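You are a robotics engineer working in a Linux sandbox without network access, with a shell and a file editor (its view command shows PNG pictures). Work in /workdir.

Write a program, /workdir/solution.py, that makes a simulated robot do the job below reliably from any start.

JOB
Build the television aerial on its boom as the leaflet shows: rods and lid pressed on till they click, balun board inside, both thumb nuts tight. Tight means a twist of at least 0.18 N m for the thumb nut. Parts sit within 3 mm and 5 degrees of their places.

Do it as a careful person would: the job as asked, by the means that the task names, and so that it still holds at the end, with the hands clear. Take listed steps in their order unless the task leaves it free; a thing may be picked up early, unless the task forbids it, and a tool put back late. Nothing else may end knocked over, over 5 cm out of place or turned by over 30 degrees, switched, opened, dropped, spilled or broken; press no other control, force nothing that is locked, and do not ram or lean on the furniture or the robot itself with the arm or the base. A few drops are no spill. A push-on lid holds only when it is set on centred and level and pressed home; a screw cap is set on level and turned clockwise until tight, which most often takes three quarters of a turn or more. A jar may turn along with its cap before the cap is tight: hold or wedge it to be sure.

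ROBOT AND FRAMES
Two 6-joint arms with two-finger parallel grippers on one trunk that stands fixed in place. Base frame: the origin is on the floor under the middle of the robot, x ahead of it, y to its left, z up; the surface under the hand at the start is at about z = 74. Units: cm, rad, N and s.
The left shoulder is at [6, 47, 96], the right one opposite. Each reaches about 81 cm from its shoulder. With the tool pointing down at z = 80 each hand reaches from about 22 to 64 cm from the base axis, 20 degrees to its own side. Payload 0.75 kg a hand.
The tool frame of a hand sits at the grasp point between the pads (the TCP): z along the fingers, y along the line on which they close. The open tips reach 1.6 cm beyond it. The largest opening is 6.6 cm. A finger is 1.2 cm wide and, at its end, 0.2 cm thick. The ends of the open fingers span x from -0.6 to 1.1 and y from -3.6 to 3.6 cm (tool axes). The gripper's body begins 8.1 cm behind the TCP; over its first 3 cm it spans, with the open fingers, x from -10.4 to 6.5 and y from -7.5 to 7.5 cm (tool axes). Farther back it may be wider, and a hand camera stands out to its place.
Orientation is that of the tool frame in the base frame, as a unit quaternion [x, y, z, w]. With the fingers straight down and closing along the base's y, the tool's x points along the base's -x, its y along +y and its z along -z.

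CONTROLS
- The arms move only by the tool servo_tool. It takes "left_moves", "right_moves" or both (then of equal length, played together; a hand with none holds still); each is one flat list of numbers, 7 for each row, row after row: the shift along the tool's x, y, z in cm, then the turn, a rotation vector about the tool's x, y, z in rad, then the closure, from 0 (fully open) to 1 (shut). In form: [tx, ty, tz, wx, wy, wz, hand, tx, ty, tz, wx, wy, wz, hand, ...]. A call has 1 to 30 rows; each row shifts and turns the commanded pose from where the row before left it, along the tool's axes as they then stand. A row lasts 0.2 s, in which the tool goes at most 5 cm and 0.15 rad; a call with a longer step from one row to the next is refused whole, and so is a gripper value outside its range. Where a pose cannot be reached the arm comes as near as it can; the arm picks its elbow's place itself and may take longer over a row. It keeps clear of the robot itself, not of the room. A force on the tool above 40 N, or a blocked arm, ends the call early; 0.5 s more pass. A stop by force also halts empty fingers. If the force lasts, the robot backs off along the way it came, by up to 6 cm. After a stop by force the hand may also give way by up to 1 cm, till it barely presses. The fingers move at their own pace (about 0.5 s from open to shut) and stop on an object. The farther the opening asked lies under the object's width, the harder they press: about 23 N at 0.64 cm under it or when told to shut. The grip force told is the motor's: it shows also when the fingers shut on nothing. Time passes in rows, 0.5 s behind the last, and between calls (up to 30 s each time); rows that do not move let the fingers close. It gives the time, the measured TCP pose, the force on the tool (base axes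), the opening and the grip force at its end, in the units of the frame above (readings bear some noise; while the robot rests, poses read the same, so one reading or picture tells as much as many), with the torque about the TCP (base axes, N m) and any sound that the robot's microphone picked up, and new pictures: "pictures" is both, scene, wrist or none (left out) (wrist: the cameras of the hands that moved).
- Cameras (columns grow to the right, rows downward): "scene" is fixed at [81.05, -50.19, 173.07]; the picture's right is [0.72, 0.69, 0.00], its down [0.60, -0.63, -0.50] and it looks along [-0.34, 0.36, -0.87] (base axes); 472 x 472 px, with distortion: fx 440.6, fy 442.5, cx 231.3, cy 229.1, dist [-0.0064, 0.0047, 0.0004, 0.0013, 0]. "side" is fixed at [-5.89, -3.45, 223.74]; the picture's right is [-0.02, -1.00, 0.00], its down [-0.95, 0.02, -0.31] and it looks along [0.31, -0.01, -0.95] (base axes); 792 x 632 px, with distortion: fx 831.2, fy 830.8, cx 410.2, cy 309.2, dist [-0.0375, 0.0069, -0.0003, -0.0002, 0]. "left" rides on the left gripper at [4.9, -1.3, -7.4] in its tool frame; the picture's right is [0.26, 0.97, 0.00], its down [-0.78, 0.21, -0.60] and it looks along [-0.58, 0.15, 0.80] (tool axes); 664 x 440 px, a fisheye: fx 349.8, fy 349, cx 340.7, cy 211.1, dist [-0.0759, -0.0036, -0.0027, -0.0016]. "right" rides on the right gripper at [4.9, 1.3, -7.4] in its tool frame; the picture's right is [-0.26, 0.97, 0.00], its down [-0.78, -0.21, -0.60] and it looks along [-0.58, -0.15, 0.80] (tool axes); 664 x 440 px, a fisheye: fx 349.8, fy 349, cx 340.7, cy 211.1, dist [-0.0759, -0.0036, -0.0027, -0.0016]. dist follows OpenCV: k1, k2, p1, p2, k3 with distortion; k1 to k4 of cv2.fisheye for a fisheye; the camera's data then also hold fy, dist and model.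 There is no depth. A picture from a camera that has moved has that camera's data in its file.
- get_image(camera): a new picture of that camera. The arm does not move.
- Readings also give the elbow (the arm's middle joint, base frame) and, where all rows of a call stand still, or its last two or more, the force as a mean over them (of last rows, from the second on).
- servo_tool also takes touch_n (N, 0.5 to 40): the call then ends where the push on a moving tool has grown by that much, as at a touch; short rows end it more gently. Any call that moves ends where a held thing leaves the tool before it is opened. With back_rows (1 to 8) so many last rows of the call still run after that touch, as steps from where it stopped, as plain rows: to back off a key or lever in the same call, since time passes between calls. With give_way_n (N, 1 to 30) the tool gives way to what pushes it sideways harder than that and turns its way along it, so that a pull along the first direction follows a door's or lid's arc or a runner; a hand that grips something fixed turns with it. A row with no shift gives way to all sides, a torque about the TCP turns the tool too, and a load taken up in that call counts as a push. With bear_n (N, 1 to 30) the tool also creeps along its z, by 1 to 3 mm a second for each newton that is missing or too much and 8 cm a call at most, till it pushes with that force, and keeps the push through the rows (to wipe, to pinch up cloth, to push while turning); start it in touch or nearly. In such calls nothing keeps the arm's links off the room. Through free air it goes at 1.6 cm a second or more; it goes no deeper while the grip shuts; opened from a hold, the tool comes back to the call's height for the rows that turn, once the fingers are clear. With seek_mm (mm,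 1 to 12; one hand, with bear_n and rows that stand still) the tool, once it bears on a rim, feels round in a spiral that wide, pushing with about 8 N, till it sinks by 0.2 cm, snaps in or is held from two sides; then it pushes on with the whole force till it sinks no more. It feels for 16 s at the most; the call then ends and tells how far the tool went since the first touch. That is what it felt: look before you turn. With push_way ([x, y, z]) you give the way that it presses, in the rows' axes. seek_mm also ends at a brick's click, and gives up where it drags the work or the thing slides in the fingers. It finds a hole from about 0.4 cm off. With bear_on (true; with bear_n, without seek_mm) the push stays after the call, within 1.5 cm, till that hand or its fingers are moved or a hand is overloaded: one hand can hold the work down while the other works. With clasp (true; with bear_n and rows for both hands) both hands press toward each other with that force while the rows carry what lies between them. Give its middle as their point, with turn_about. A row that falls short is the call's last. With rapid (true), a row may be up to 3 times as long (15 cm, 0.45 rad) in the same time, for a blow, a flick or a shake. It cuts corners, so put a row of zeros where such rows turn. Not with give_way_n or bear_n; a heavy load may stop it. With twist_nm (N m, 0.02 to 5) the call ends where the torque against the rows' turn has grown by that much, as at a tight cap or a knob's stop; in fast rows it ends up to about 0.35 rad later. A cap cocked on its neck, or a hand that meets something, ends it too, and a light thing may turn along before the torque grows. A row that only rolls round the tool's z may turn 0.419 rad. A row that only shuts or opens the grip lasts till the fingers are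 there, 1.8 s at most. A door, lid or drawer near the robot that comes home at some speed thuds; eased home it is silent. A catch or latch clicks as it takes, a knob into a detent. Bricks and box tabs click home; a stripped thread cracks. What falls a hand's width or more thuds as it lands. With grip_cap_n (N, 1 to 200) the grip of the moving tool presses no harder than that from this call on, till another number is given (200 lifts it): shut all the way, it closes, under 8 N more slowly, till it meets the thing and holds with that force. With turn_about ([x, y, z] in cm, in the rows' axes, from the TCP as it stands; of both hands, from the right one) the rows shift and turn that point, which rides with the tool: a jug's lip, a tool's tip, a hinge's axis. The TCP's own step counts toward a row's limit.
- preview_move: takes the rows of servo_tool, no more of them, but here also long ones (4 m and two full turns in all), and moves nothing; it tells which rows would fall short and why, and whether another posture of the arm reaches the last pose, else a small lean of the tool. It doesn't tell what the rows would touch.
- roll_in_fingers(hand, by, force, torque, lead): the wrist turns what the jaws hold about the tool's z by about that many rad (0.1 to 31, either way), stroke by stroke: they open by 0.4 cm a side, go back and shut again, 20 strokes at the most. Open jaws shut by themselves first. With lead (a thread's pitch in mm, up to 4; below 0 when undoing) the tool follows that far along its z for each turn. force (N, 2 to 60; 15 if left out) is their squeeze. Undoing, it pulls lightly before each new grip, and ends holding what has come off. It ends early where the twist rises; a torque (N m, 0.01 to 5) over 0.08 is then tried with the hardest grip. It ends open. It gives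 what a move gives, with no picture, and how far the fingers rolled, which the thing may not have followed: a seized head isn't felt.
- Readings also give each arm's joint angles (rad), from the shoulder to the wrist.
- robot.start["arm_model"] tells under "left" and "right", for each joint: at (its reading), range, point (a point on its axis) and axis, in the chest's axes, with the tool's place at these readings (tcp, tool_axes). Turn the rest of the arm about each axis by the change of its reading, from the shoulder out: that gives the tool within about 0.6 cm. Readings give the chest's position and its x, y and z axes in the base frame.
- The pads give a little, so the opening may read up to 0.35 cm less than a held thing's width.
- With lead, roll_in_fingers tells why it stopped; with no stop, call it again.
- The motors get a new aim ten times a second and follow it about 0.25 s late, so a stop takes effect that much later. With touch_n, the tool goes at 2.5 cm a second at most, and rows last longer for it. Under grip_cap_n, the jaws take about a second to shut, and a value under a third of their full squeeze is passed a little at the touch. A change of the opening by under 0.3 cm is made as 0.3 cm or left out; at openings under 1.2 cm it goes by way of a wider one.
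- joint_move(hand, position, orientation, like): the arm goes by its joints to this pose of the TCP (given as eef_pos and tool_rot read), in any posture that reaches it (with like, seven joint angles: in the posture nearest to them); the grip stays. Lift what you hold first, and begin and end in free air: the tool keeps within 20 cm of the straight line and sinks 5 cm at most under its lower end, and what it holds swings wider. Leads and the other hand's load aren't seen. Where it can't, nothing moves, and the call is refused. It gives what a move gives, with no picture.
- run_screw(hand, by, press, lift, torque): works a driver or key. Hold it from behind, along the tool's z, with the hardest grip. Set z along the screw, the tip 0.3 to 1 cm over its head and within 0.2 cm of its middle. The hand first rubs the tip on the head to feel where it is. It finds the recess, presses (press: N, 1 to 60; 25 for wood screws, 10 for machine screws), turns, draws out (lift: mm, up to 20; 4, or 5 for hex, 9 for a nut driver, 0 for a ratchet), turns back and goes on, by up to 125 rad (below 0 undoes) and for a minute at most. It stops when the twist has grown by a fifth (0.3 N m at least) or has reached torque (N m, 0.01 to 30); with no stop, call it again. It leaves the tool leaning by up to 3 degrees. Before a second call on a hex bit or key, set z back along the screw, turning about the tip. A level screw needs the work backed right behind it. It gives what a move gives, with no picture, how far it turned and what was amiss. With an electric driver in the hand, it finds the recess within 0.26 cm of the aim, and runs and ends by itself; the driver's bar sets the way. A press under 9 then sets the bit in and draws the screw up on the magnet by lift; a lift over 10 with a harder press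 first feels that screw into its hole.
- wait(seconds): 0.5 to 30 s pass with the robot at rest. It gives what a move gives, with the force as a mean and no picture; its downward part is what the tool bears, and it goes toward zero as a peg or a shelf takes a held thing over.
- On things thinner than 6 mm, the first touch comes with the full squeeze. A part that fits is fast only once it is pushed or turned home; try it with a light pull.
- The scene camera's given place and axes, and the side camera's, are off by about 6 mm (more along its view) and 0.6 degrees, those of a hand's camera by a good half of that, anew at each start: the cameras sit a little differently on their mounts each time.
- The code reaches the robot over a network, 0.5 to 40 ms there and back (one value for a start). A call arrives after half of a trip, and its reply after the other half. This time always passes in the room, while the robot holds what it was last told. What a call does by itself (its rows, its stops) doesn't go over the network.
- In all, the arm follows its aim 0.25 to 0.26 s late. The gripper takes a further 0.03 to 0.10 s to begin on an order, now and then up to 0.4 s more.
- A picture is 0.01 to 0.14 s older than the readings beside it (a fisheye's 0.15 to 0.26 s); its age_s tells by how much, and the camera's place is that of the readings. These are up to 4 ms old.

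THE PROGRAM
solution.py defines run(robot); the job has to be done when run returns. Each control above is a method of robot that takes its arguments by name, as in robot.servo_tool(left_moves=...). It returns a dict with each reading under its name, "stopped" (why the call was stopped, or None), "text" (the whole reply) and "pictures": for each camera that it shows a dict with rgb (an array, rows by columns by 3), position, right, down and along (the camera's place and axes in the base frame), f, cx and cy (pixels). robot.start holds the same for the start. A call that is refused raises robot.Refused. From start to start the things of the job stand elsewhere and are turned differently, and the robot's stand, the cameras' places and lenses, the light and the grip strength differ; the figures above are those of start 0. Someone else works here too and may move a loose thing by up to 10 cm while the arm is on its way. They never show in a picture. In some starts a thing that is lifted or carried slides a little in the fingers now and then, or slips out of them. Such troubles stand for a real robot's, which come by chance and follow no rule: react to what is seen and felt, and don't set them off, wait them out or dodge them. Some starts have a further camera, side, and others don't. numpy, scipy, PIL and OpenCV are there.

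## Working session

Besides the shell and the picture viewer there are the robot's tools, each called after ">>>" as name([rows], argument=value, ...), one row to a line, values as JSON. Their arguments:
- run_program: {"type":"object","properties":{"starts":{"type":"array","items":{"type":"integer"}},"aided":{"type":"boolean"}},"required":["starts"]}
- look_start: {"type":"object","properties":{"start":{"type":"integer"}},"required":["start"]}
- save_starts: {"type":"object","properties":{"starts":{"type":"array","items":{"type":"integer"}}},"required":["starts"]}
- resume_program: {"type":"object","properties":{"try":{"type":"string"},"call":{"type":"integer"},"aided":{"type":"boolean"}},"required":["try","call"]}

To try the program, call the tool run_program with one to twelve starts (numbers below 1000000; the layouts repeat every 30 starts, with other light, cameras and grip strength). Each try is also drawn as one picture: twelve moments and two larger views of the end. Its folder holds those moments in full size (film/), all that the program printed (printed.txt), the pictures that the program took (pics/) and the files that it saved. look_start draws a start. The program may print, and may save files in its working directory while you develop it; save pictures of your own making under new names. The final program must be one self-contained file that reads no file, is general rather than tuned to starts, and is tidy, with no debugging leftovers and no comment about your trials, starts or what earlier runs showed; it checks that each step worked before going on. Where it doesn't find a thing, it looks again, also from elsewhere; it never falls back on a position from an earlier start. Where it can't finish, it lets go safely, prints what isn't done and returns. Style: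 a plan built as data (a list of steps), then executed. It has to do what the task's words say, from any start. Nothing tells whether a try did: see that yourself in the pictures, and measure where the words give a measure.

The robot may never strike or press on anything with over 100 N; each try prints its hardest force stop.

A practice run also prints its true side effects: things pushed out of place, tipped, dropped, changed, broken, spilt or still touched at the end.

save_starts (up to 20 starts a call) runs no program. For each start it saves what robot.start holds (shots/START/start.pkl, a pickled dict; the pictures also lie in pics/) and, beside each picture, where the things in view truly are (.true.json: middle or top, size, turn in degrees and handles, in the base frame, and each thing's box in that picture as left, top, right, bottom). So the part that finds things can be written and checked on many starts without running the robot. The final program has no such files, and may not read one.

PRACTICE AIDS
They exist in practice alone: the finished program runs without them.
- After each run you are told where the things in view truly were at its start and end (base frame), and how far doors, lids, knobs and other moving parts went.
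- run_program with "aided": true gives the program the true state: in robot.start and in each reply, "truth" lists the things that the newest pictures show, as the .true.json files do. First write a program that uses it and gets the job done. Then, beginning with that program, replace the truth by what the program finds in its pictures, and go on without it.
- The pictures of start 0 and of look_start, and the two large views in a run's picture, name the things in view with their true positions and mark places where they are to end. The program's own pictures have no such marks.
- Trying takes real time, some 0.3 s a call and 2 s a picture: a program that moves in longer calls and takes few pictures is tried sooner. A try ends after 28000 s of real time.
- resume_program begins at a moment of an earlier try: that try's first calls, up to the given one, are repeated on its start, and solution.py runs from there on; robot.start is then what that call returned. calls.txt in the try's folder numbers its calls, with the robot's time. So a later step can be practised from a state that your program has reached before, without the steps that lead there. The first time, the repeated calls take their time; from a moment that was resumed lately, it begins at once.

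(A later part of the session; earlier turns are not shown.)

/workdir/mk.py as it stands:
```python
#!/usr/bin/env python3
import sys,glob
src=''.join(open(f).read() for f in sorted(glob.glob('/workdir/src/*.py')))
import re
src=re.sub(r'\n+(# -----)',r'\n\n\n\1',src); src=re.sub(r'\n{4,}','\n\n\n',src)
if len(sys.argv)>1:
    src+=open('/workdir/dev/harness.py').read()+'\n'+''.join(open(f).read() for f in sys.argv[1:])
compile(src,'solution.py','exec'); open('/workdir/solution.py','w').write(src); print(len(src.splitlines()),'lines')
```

```bash
cd /workdir && ./mk.py && grep -v "gate\|press [0-9]" runs/037_start1007/trace.txt | cut -c1-220
```

```text
2414 lines
59 171 PICK short rod right at [ 31. -26.] lean 1 0 w 2.6 to [ 45. -36.  76.]
62 194   exact True [-2.5 0.2 -0.7|0.3 9.3 0.5] sup 0.87 fill 0.89 n 162
66 204 STOP stopped in row 13 (right hand): the force on the tool passed its limit at 48 N (the readings are from after the stop); the commanded pose is now the measured one
66 204 press on the four short rods: stopped in row 13 (right hand): the force on the tool passed its limit at 48 N (the readings are from after the stop); the commanded pose is now the measured one
75 220 stock 14
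83 244 stock 14
83 244 PICK short rod left at [27. 13.] lean 52 39 w 2.6 to [35. 20. 75.]
86 269   exact True [1.0 1.1 -0.6|-0.0 -0.5 0.5] sup 0.82 fill 0.86 n 142
95 288   hold [0.4 0.0 -0.1|-0.4 1.1 0.3] sup 0.93 fill 0.94 n 161 w 2.52
98 293 PICK short rod left at [36. 21.] lean 0 0 w 1.8 to [44. 22. 82.]
100 300   exact True [0.4 -0.1 -1.1|-0.5 0.2 -0.2] sup 0.96 fill 0.91 n 113
107 311   hold [0.1 0.0 0.8|-0.1 -0.0 -0.0] sup 0.92 fill 0.94 n 133 w 1.68
113 320 SOUND heard snap
117 325 FITTED [0.1 0.4 -0.2|0.3 0.3 -0.2] [  0.95 124.95   0.95]
117 325 PICK short rod right at [ 26. -46.] lean 39 49 w 2.6 to [34.  8. 75.]
118 331 Traceback (most recent call last):
  File "solution.py", line 2514, in harness
    REC.offset = resume[1]; main(restore(REC, pickle.load(open('/workdir/runs/%s/states.pkl' % resume[0], 'rb'))[resume[1]]))
                            ~~~~^^^^^^^^^^^^^^^^^^^^^^^^^^^^^^^^^^^^^^^^^^^^^^^^^^^^^^^^^^^^^^^^^^^^^^^^^^^^^^^^^^^^^^^^^^^^^
  File "solution.py", line 2546, in main
    b.complete(PLAN[0])
    ~~~~~~~~~~^^^^^^^^^
  File "solution.py", line 2372, in complete
    self.advance(step)
    ~~~~~~~~~~~~^^^^^^
  File "solution.py", line 2475, in g
    r = f(*a, **kw)
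  File "solution.py", line 2352, in advance
    self.move(part, hop)
    ~~~~~~~~~^^^^^^^^^^^
  File "solution.py", line 2083, in move
    self.pick(part, hop)
    ~~~~~~~~~^^^^^^^^^^^
  File "solution.py", line 2475, in g
    r = f(*a, **kw)
  File "solution.py", line 2017, in pick
    self.travel(arm, back, grasp.opening)
    ~~~~~~~~~~~^^^^^^^^^^^^^^^^^^^^^^^^^^
  File "solution.py", line 1923, in travel
    if not arm.follow(route, functools.partial(space.speeds, arm, width, load)):
           ~~~~~~~~~~^^^^^^^^^^^^^^^^^^^^^^^^^^^^^^^^^^^^^^^^^^^^^^^^^^^^^^^^^^
  File "solution.py", line 978, in follow
    return self.play(commands, **options)
           ~~~~~~~~~^^^^^^^^^^^^^^^^^^^^^
  File "solution.py", line 947, in play
    reply = self.servo(steps[first:first + 30], **options)
  File "solution.py", line 920, in servo
    return self.take(self.robot.servo_tool(**{self.side + '_moves': rows.ravel().tolist()}, **options))
                     ~~~~~~~~~~~~~~~~~~~~~^^^^^^^^^^^^^^^^^^^^^^^^^^^^^^^^^^^^^^^^^^^^^^^^^^^^^^^^^^^^
  File "solution.py", line 2427, in g
    if s.log[-1]['r'].get('t', 0) > s.limit: raise SystemExit('time cap')
                                             ^^^^^^^^^^^^^^^^^^^^^^^^^^^^
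SystemExit: time cap
```

```bash
cd /workdir && export OMP_NUM_THREADS=1 && ./mk.py && diff old/final_035.py solution.py; awk '{ if (length($0)>m) m=length($0) } END {print m}' solution.py; head -32 solution.py; python3 -m pyflakes solution.py 2>&1 | head; grep -n "open(\|pickle\|truth" solution.py; cp solution.py old/final_038.py; cp -r src old/src_038
```

```text
2414 lines
885a886,890
>     @property
>     def blocked(self):
>         """Whether the last move has run into something."""
>         return any(word in str(self.reply.get('stopped')) for word in ('force', 'block'))
> 
1988,1989c1993
<     def clear_doubts(self):
<         """Finds anew the parts that are not where they lay, and the boom where a fitting has failed."""
---
>     def seek_doubted(self):
1992a1997,2000
> 
>     def clear_doubts(self):
>         """Finds anew the parts that are not where they lay, and looks over the spot where the hand was held up."""
>         self.seek_doubted()
1995c2003,2006
<             self.bench.find_boom(views, snag)
---
>             if BOOM.depths(carry(inv(self.bench.boom), snag[None] + BOOM_TOP * Z)).min() < 3:
>                 self.bench.find_boom(views, snag)
>             if any(p.doubted for p in self.bench.parts):
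>                 self.seek_doubted()
2078c2089,2090
<         Where that has failed before, the part goes back to where it was taken, or at last straight down."""
---
>         Where that has failed before, or the way was blocked, the part goes back to where it was taken; at last it goes
>         straight down."""
2080c2092
<         if arm.width > 0.3 and failures < 2:
---
>         if arm.width > 0.3 and failures < 2 and not arm.blocked:
2363a2376,2377
>                 if self.snag is None and self.active and self.active.blocked:
>                     self.snag = np.r_[self.active.tool[:2, 3], BOARD_TOP]
128
"""Builds the television aerial on its boom.

The fixed camera finds the job board. Pictures from the hands' cameras, matched against models of the board, the boom and
the parts, tell where the parts lie, how they are held and where the soft arms truly are. Each part is carried to its seat,
by way of the board where it needs another hold, and is fastened and checked there. The steps are listed in PLAN at the end.
"""
import contextlib
import functools
import itertools
from collections import Counter, namedtuple

import cv2
import numpy as np
from scipy.sparse import csr_matrix
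from scipy.sparse.csgraph import dijkstra
from scipy.spatial import ConvexHull
from scipy.spatial.transform import Rotation


# ------------------------------------------------------------------ geometry
# Units are cm, rad and N. A pose is a 4 x 4 matrix; most helpers also take stacks of them.

X, Y, Z = np.eye(3)
DEG = np.pi / 180


def unit(v):
    v = np.asarray(v, float)
    return v / np.maximum(np.linalg.norm(v, axis=-1, keepdims=True), 1e-12)


def norm(v):
python3.13: No module named pyflakes
```

>>> run_program(starts=[2010,2012,2013,2014,2015,2018,2019,2030])

```text
start 2010: the program ran to its end; ended at 1625 s after 785 calls; force stops 0; side effects: none; picture: runs/038_start2010/film.png
truly, at the start (base frame, cm): dipole middle [55.0, 36.2, 76.2], turned 119.0 degrees; balun board middle [37.0, 32.7, 75.9], turned 122.0 degrees; reflector grid middle [49.0, -37.3, 80.2], turned -90.0 degrees; short director rod middle [34.0, 10.0, 75.7], turned 65.0 degrees; short director rod middle [31.9, -9.2, 75.7], turned -96.0 degrees; short director rod middle [33.6, -24.9, 75.7], turned 88.0 degrees; short director rod middle [33.7, -45.4, 75.7], turned -176.0 degrees; long director rod middle [60.9, 16.0, 75.7], turned -5.0 degrees; long director rod middle [57.7, -2.8, 75.7], turned 143.0 degrees; long director rod middle [59.7, -18.5, 76.3], turned 0.0 degrees; long director rod middle [56.7, -47.1, 75.7], turned 77.0 degrees; dipole lid middle [34.2, 23.5, 76.1], turned 21.0 degrees; thumb nut middle [32.1, -5.1, 76.1], turned -141.0 degrees; thumb nut middle [33.8, -13.5, 76.1], turned 64.0 degrees; aerial boom middle [46.0, -2.5, 80.0], turned -90.0 degrees; blue job board middle [46.0, -2.5, 74.4], turned -90.0 degrees
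truly, at the end (base frame, cm): dipole middle [46.1, -16.5, 83.7], turned -90.0 degrees; balun board middle [46.1, -15.0, 85.2], turned -90.0 degrees; reflector grid middle [46.0, -26.0, 83.5], turned -90.0 degrees; short director rod middle [46.1, 9.2, 83.9], turned 90.0 degrees; short director rod middle [46.1, 23.0, 83.9], turned 90.0 degrees; short director rod middle [46.1, 18.4, 83.9], turned 90.0 degrees; short director rod middle [46.1, 13.8, 83.9], turned 90.0 degrees; long director rod middle [46.1, -4.6, 83.9], turned 90.0 degrees; long director rod middle [46.1, 0.0, 83.9], turned 90.0 degrees; long director rod middle [46.1, -9.2, 83.9], turned 90.0 degrees; long director rod middle [46.1, 4.6, 83.9], turned 90.0 degrees; dipole lid middle [46.1, -14.9, 85.7], turned -90.0 degrees; thumb nut middle [46.0, -19.5, 85.8], turned 39.0 degrees; thumb nut middle [46.0, -28.2, 85.8], turned 83.0 degrees
truly, parts that move: brown mailer right inner wall turns from 90 (shut) to 0 (open) degrees: 0 at the start, 0 to 0 on the way, 0 at the end
press on the four short rods: the short rod has slid too far in the fingers
press on the four short rods: the short rod has slid too far in the fingers

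start 2012: the program ran to its end; ended at 1679 s after 779 calls; force stops 0; side effects: none; picture: runs/038_start2012/film.png
truly, at the start (base frame, cm): dipole middle [50.5, 36.9, 76.2], turned -90.0 degrees; balun board middle [30.9, 48.2, 75.8], turned -38.0 degrees; reflector grid middle [49.0, -32.3, 80.2], turned -90.0 degrees; short director rod middle [32.8, 12.9, 75.7], turned -82.0 degrees; short director rod middle [34.4, 3.6, 75.7], turned 54.0 degrees; short director rod middle [31.0, -13.2, 75.7], turned -62.0 degrees; short director rod middle [50.0, -42.3, 75.7], turned 18.0 degrees; long director rod middle [62.2, 21.1, 75.7], turned -178.0 degrees; long director rod middle [56.5, 18.8, 75.7], turned -9.0 degrees; long director rod middle [61.4, -17.9, 75.7], turned -4.0 degrees; long director rod middle [54.0, -38.0, 76.3], turned 90.0 degrees; dipole lid middle [43.8, 48.2, 76.0], turned -161.0 degrees; thumb nut middle [29.2, -24.6, 76.1], turned 75.0 degrees; thumb nut middle [27.1, -35.3, 75.4], turned -144.0 degrees; aerial boom middle [46.0, 2.5, 80.0], turned -90.0 degrees; blue job board middle [46.0, 2.5, 74.4], turned -90.0 degrees
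truly, at the end (base frame, cm): dipole middle [46.0, -11.6, 83.7], turned -90.0 degrees; balun board middle [46.0, -10.0, 85.2], turned 91.0 degrees; reflector grid middle [46.0, -21.0, 83.5], turned -90.0 degrees; short director rod middle [46.0, 28.0, 83.9], turned 90.0 degrees; short director rod middle [46.0, 18.8, 83.9], turned 90.0 degrees; short director rod middle [46.0, 23.4, 83.9], turned 90.0 degrees; short director rod middle [46.0, 14.2, 83.9], turned 90.0 degrees; long director rod middle [46.0, 9.6, 83.9], turned 90.0 degrees; long director rod middle [46.0, 5.0, 83.9], turned 90.0 degrees; long director rod middle [46.0, 0.4, 83.9], turned 90.0 degrees; long director rod middle [46.0, -4.2, 83.9], turned 90.0 degrees; dipole lid middle [46.0, -10.0, 85.7], turned 90.0 degrees; thumb nut middle [46.0, -14.5, 85.8], turned 54.0 degrees; thumb nut middle [46.0, -23.2, 85.8], turned 5.0 degrees
truly, parts that move: brown mailer right inner wall turns from 90 (shut) to 0 (open) degrees: 0 at the start, 0 to 0 on the way, 0 at the end
press on the four long rods: the long rod has slid too far in the fingers
set the dipole on its stud: stopped in row 6 (right hand): the held thing left the tool; the commanded pose is now the measured one
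tighten the reflector's thumb nut: the thumb nut lies differently

start 2013: the program ran to its end; ended at 1479 s after 708 calls; force stops 0; side effects: none; picture: runs/038_start2013/film.png
truly, at the start (base frame, cm): dipole middle [50.2, 26.4, 76.2], turned 76.0 degrees; balun board middle [29.3, 31.9, 75.9], turned -140.0 degrees; reflector grid middle [49.0, -47.3, 80.2], turned -90.0 degrees; short director rod middle [33.4, 4.8, 75.7], turned 22.0 degrees; short director rod middle [31.3, -26.5, 75.7], turned -141.0 degrees; short director rod middle [38.1, -9.0, 75.7], turned -174.0 degrees; short director rod middle [32.7, -58.8, 75.4], turned -90.0 degrees; long director rod middle [54.8, -3.7, 75.7], turned 1.0 degrees; long director rod middle [59.7, -10.5, 76.3], turned 0.0 degrees; long director rod middle [55.9, -32.1, 75.7], turned -16.0 degrees; long director rod middle [54.0, -53.0, 76.3], turned 90.0 degrees; dipole lid middle [29.9, 21.3, 76.1], turned -65.0 degrees; thumb nut middle [29.6, -43.5, 76.1], turned 39.0 degrees; thumb nut middle [39.3, -26.6, 76.1], turned 174.0 degrees; aerial boom middle [46.0, -12.5, 80.0], turned -90.0 degrees; blue job board middle [46.0, -12.5, 74.4], turned -90.0 degrees
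truly, at the end (base frame, cm): dipole middle [46.0, -26.7, 83.7], turned -90.0 degrees; balun board middle [46.1, -25.0, 85.2], turned 90.0 degrees; reflector grid middle [46.1, -36.1, 83.5], turned -90.0 degrees; short director rod middle [46.0, 3.8, 83.9], turned 90.0 degrees; short director rod middle [46.0, 8.4, 83.9], turned 90.0 degrees; short director rod middle [46.0, 13.0, 83.9], turned 90.0 degrees; short director rod middle [46.0, -0.8, 83.9], turned 90.0 degrees; long director rod middle [46.0, -10.0, 83.9], turned 90.0 degrees; long director rod middle [46.0, -19.2, 83.9], turned 90.0 degrees; long director rod middle [46.0, -5.4, 83.9], turned 90.0 degrees; long director rod middle [46.0, -14.6, 83.9], turned -90.0 degrees; dipole lid middle [46.0, -25.1, 85.7], turned 90.0 degrees; thumb nut middle [46.0, -38.2, 85.8], turned 52.0 degrees; thumb nut middle [46.0, -29.5, 85.8], turned 66.0 degrees
tighten the reflector's thumb nut: the thumb nut has slid too far in the fingers

start 2014: the program ran to its end; ended at 1598 s after 736 calls; force stops 0; side effects: none; picture: runs/038_start2014/film.png
truly, at the start (base frame, cm): dipole middle [50.5, 26.9, 76.2], turned -90.0 degrees; balun board middle [46.6, 38.3, 75.7], turned 117.0 degrees; reflector grid middle [49.0, -42.3, 80.2], turned -90.0 degrees; short director rod middle [29.8, 14.1, 75.7], turned 34.0 degrees; short director rod middle [27.0, -6.6, 75.5], turned 172.0 degrees; short director rod middle [35.1, -24.7, 75.7], turned -17.0 degrees; short director rod middle [40.5, -51.0, 75.7], turned 70.0 degrees; long director rod middle [59.7, 12.5, 76.3], turned 0.0 degrees; long director rod middle [58.3, -1.6, 75.7], turned -139.0 degrees; long director rod middle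 [57.1, -28.7, 75.7], turned -15.0 degrees; long director rod middle [58.8, -50.9, 75.7], turned 101.0 degrees; dipole lid middle [29.5, 25.7, 76.1], turned -123.0 degrees; thumb nut middle [32.7, -55.6, 75.7], turned -78.0 degrees; thumb nut middle [27.1, -27.4, 75.3], turned -180.0 degrees; aerial boom middle [46.0, -7.5, 80.0], turned -90.0 degrees; blue job board middle [46.0, -7.5, 74.4], turned -90.0 degrees
truly, at the end (base frame, cm): dipole middle [46.1, -21.7, 83.7], turned -90.0 degrees; balun board middle [46.1, -20.1, 85.2], turned 90.0 degrees; reflector grid middle [46.1, -31.0, 83.5], turned -90.0 degrees; short director rod middle [46.0, 18.0, 83.9], turned 90.0 degrees; short director rod middle [46.0, 4.2, 83.9], turned 90.0 degrees; short director rod middle [46.0, 13.4, 83.9], turned 90.0 degrees; short director rod middle [46.0, 8.8, 83.9], turned 90.0 degrees; long director rod middle [46.0, -9.6, 83.9], turned -90.0 degrees; long director rod middle [46.0, -14.2, 83.9], turned 90.0 degrees; long director rod middle [46.0, -0.4, 83.9], turned 90.0 degrees; long director rod middle [46.0, -5.0, 83.9], turned 90.0 degrees; dipole lid middle [46.1, -20.1, 85.7], turned 90.0 degrees; thumb nut middle [46.0, -33.2, 85.8], turned 36.0 degrees; thumb nut middle [46.0, -24.5, 85.8], turned 23.0 degrees
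truly, parts that move: brown mailer right inner wall turns from 90 (shut) to 0 (open) degrees: 0 at the start, 0 to 0 on the way, 0 at the end

start 2015: the program ran to its end; ended at 1491 s after 693 calls; force stops 0; side effects: none; picture: runs/038_start2015/film.png
truly, at the start (base frame, cm): dipole middle [51.9, 25.9, 76.2], turned 92.0 degrees; balun board middle [38.0, 6.2, 75.9], turned -162.0 degrees; reflector grid middle [49.0, -42.3, 80.2], turned -90.0 degrees; short director rod middle [32.9, 18.5, 75.7], turned -176.0 degrees; short director rod middle [31.5, -17.0, 75.7], turned 82.0 degrees; short director rod middle [30.9, -31.1, 75.7], turned -38.0 degrees; short director rod middle [30.9, -53.1, 75.6], turned -90.0 degrees; long director rod middle [59.7, 12.5, 76.3], turned 0.0 degrees; long director rod middle [55.3, 11.7, 75.7], turned -9.0 degrees; long director rod middle [55.7, -20.0, 75.7], turned -4.0 degrees; long director rod middle [59.2, -49.1, 75.7], turned -93.0 degrees; dipole lid middle [47.5, 34.2, 76.1], turned -90.0 degrees; thumb nut middle [38.9, -22.1, 76.1], turned 44.0 degrees; thumb nut middle [40.3, -49.9, 76.1], turned 70.0 degrees; aerial boom middle [46.0, -7.5, 80.0], turned -90.0 degrees; blue job board middle [46.0, -7.5, 74.4], turned -90.0 degrees
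truly, at the end (base frame, cm): dipole middle [46.0, -21.6, 83.7], turned -90.0 degrees; balun board middle [46.1, -20.0, 85.2], turned 90.0 degrees; reflector grid middle [46.0, -31.0, 83.5], turned -90.0 degrees; short director rod middle [46.0, 18.0, 83.9], turned 90.0 degrees; short director rod middle [46.0, 8.8, 83.9], turned 90.0 degrees; short director rod middle [46.0, 4.2, 83.9], turned 90.0 degrees; short director rod middle [46.0, 13.4, 83.9], turned 90.0 degrees; long director rod middle [46.0, -9.6, 83.9], turned -90.0 degrees; long director rod middle [46.0, -0.4, 83.9], turned 90.0 degrees; long director rod middle [46.0, -5.0, 83.9], turned 90.0 degrees; long director rod middle [46.0, -14.2, 83.9], turned 90.0 degrees; dipole lid middle [46.0, -20.0, 85.7], turned -90.0 degrees; thumb nut middle [46.0, -33.2, 85.8], turned 82.0 degrees; thumb nut middle [46.0, -24.5, 85.8], turned 54.0 degrees
press on the four short rods: the short rod has slid too far in the fingers
press on the four long rods: the long rod is not where it lay

start 2018: the program ran to its end; ended at 1541 s after 703 calls; force stops 0; side effects: none; picture: runs/038_start2018/film.png
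truly, at the start (base frame, cm): dipole middle [60.9, 34.5, 76.2], turned 79.0 degrees; balun board middle [37.4, 10.8, 75.9], turned -18.0 degrees; reflector grid middle [49.0, -37.3, 80.2], turned -90.0 degrees; short director rod middle [32.3, 16.5, 76.3], turned 0.0 degrees; short director rod middle [32.3, 0.0, 76.3], turned 0.0 degrees; short director rod middle [32.2, -29.2, 75.7], turned -4.0 degrees; short director rod middle [37.5, -43.0, 76.3], turned 90.0 degrees; long director rod middle [59.7, 17.5, 76.3], turned 0.0 degrees; long director rod middle [57.5, -7.9, 75.7], turned -37.0 degrees; long director rod middle [59.6, -27.5, 75.7], turned -83.0 degrees; long director rod middle [54.0, -43.0, 76.3], turned 90.0 degrees; dipole lid middle [32.8, 32.6, 76.1], turned 47.0 degrees; thumb nut middle [55.1, -47.4, 76.1], turned -51.0 degrees; thumb nut middle [37.1, -22.1, 76.1], turned 153.0 degrees; aerial boom middle [46.0, -2.5, 80.0], turned -90.0 degrees; blue job board middle [46.0, -2.5, 74.4], turned -90.0 degrees
truly, at the end (base frame, cm): dipole middle [46.0, -16.6, 83.7], turned -90.0 degrees; balun board middle [46.0, -15.1, 85.2], turned 90.0 degrees; reflector grid middle [46.0, -26.0, 83.5], turned -90.0 degrees; short director rod middle [46.0, 23.0, 83.9], turned 90.0 degrees; short director rod middle [46.0, 9.2, 83.9], turned 90.0 degrees; short director rod middle [46.0, 13.8, 83.9], turned 90.0 degrees; short director rod middle [46.0, 18.4, 83.9], turned -90.0 degrees; long director rod middle [46.0, 4.6, 83.9], turned 90.0 degrees; long director rod middle [46.0, 0.0, 83.9], turned 90.0 degrees; long director rod middle [46.0, -4.6, 83.9], turned 90.0 degrees; long director rod middle [46.0, -9.2, 83.9], turned 90.0 degrees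; dipole lid middle [46.0, -15.0, 85.7], turned -90.0 degrees; thumb nut middle [45.9, -28.2, 85.8], turned 81.0 degrees; thumb nut middle [45.9, -19.5, 85.8], turned 84.0 degrees
truly, parts that move: brown mailer right inner wall turns from 90 (shut) to 0 (open) degrees: 0 at the start, 0 to 0 on the way, 0 at the end
press on the four short rods: the short rod is not where it lay

start 2019: the program ran to its end; ended at 1765 s after 807 calls; force stops 0; side effects: none; picture: runs/038_start2019/film.png
truly, at the start (base frame, cm): dipole middle [52.9, 38.2, 76.2], turned -94.0 degrees; balun board middle [29.5, 42.2, 75.9], turned 103.0 degrees; reflector grid middle [49.0, -32.3, 80.2], turned -90.0 degrees; short director rod middle [34.0, 15.9, 75.7], turned -11.0 degrees; short director rod middle [28.2, 9.3, 75.4], turned 180.0 degrees; short director rod middle [37.2, -19.7, 75.7], turned -159.0 degrees; short director rod middle [37.5, -38.0, 76.3], turned 90.0 degrees; long director rod middle [63.9, 25.8, 75.6], turned 0.0 degrees; long director rod middle [59.4, 0.6, 75.7], turned -154.0 degrees; long director rod middle [58.9, -17.9, 75.7], turned 172.0 degrees; long director rod middle [54.0, -38.0, 76.3], turned 90.0 degrees; dipole lid middle [34.8, 33.2, 76.1], turned 10.0 degrees; thumb nut middle [37.8, -0.9, 76.1], turned 27.0 degrees; thumb nut middle [29.8, -20.6, 76.1], turned 148.0 degrees; aerial boom middle [46.0, 2.5, 80.0], turned -90.0 degrees; blue job board middle [46.0, 2.5, 74.4], turned -90.0 degrees
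truly, at the end (base frame, cm): dipole middle [46.1, -11.5, 83.7], turned -90.0 degrees; balun board middle [46.0, -10.0, 85.2], turned 90.0 degrees; reflector grid middle [46.0, -21.0, 83.5], turned -90.0 degrees; short director rod middle [46.0, 14.2, 83.9], turned 90.0 degrees; short director rod middle [46.0, 23.4, 83.9], turned 90.0 degrees; short director rod middle [46.0, 18.8, 83.9], turned 90.0 degrees; short director rod middle [46.0, 28.0, 83.9], turned 90.0 degrees; long director rod middle [46.0, 5.0, 83.9], turned 90.0 degrees; long director rod middle [46.0, 0.4, 83.9], turned 90.0 degrees; long director rod middle [46.0, 9.6, 83.9], turned 90.0 degrees; long director rod middle [46.0, -4.2, 83.9], turned -90.0 degrees; dipole lid middle [46.1, -9.9, 85.7], turned 90.0 degrees; thumb nut middle [46.0, -14.5, 85.8], turned 84.0 degrees; thumb nut middle [46.0, -23.2, 85.8], turned 83.0 degrees
press on the four short rods: the long rod lies differently
press on the four short rods: the short rod is not where it lay
press on the four short rods: stopped in row 5 (right hand): the held thing left the tool; the commanded pose is now the measured one
press on the four short rods: stopped in row 8 (right hand): the held thing left the tool; the commanded pose is now the measured one
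press on the four long rods: the long rod lies differently
set the dipole on its stud: stopped in row 8 (left hand): the held thing left the tool; the commanded pose is now the measured one
tighten the reflector's thumb nut: the thumb nut lies differently

start 2030: the program ran to its end; ended at 1602 s after 765 calls; force stops 0; side effects: none; picture: runs/038_start2030/film.png
truly, at the start (base frame, cm): dipole middle [50.5, 36.9, 76.2], turned -90.0 degrees; balun board middle [30.9, 8.9, 75.9], turned 15.0 degrees; reflector grid middle [49.0, -32.3, 80.2], turned -90.0 degrees; short director rod middle [34.1, 23.3, 75.7], turned -131.0 degrees; short director rod middle [36.8, -7.5, 75.7], turned 11.0 degrees; short director rod middle [27.0, -13.0, 75.6], turned 162.0 degrees; short director rod middle [29.9, -37.5, 75.7], turned 42.0 degrees; long director rod middle [68.4, 27.3, 75.0], turned -7.0 degrees; long director rod middle [58.5, 7.3, 75.7], turned -142.0 degrees; long director rod middle [59.7, -13.5, 76.3], turned 0.0 degrees; long director rod middle [54.0, -38.0, 76.3], turned 90.0 degrees; dipole lid middle [46.9, 48.6, 75.9], turned 178.0 degrees; thumb nut middle [26.4, -24.8, 75.3], turned -172.0 degrees; thumb nut middle [38.1, -23.5, 76.1], turned 80.0 degrees; aerial boom middle [46.0, 2.5, 80.0], turned -90.0 degrees; blue job board middle [46.0, 2.5, 74.4], turned -90.0 degrees
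truly, at the end (base frame, cm): dipole middle [46.0, -11.5, 83.7], turned -90.0 degrees; balun board middle [46.0, -10.0, 85.2], turned -90.0 degrees; reflector grid middle [46.0, -20.9, 83.5], turned -90.0 degrees; short director rod middle [46.0, 28.0, 83.9], turned 90.0 degrees; short director rod middle [46.0, 23.4, 83.9], turned 90.0 degrees; short director rod middle [46.0, 14.2, 83.9], turned -90.0 degrees; short director rod middle [46.0, 18.8, 83.9], turned 90.0 degrees; long director rod middle [46.0, 0.4, 83.9], turned 90.0 degrees; long director rod middle [46.0, 5.0, 83.9], turned 90.0 degrees; long director rod middle [46.0, -4.2, 83.9], turned 90.0 degrees; long director rod middle [46.0, 9.6, 83.9], turned 90.0 degrees; dipole lid middle [46.0, -9.9, 85.7], turned 90.0 degrees; thumb nut middle [46.0, -23.2, 85.8], turned 141.0 degrees; thumb nut middle [46.0, -14.5, 85.8], turned 53.0 degrees
truly, parts that move: brown mailer right inner wall turns from 90 (shut) to 0 (open) degrees: 0 at the start, 0 to 0 on the way, 0 at the end
```

```bash
cd /workdir && cmp solution.py old/final_038.py && python3 -c "
import cv2,numpy as np,glob
ims=[]
for s in (2010,2012,2013,2014,2015,2018,2019,2030):
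    f=sorted(glob.glob(f'runs/038_start{s}/film/*.png'))[-1]
    im=cv2.imread(f)[:,120:520]; im=cv2.resize(im,None,fx=1.0,fy=1.0); cv2.putText(im,str(s),(5,20),0,0.7,(0,255,255),2); ims.append(im)
cv2.imwrite('pics/f.png',np.vstack([np.hstack(ims[:4]),np.hstack(ims[4:])]))"
```

```text
(no output)
```

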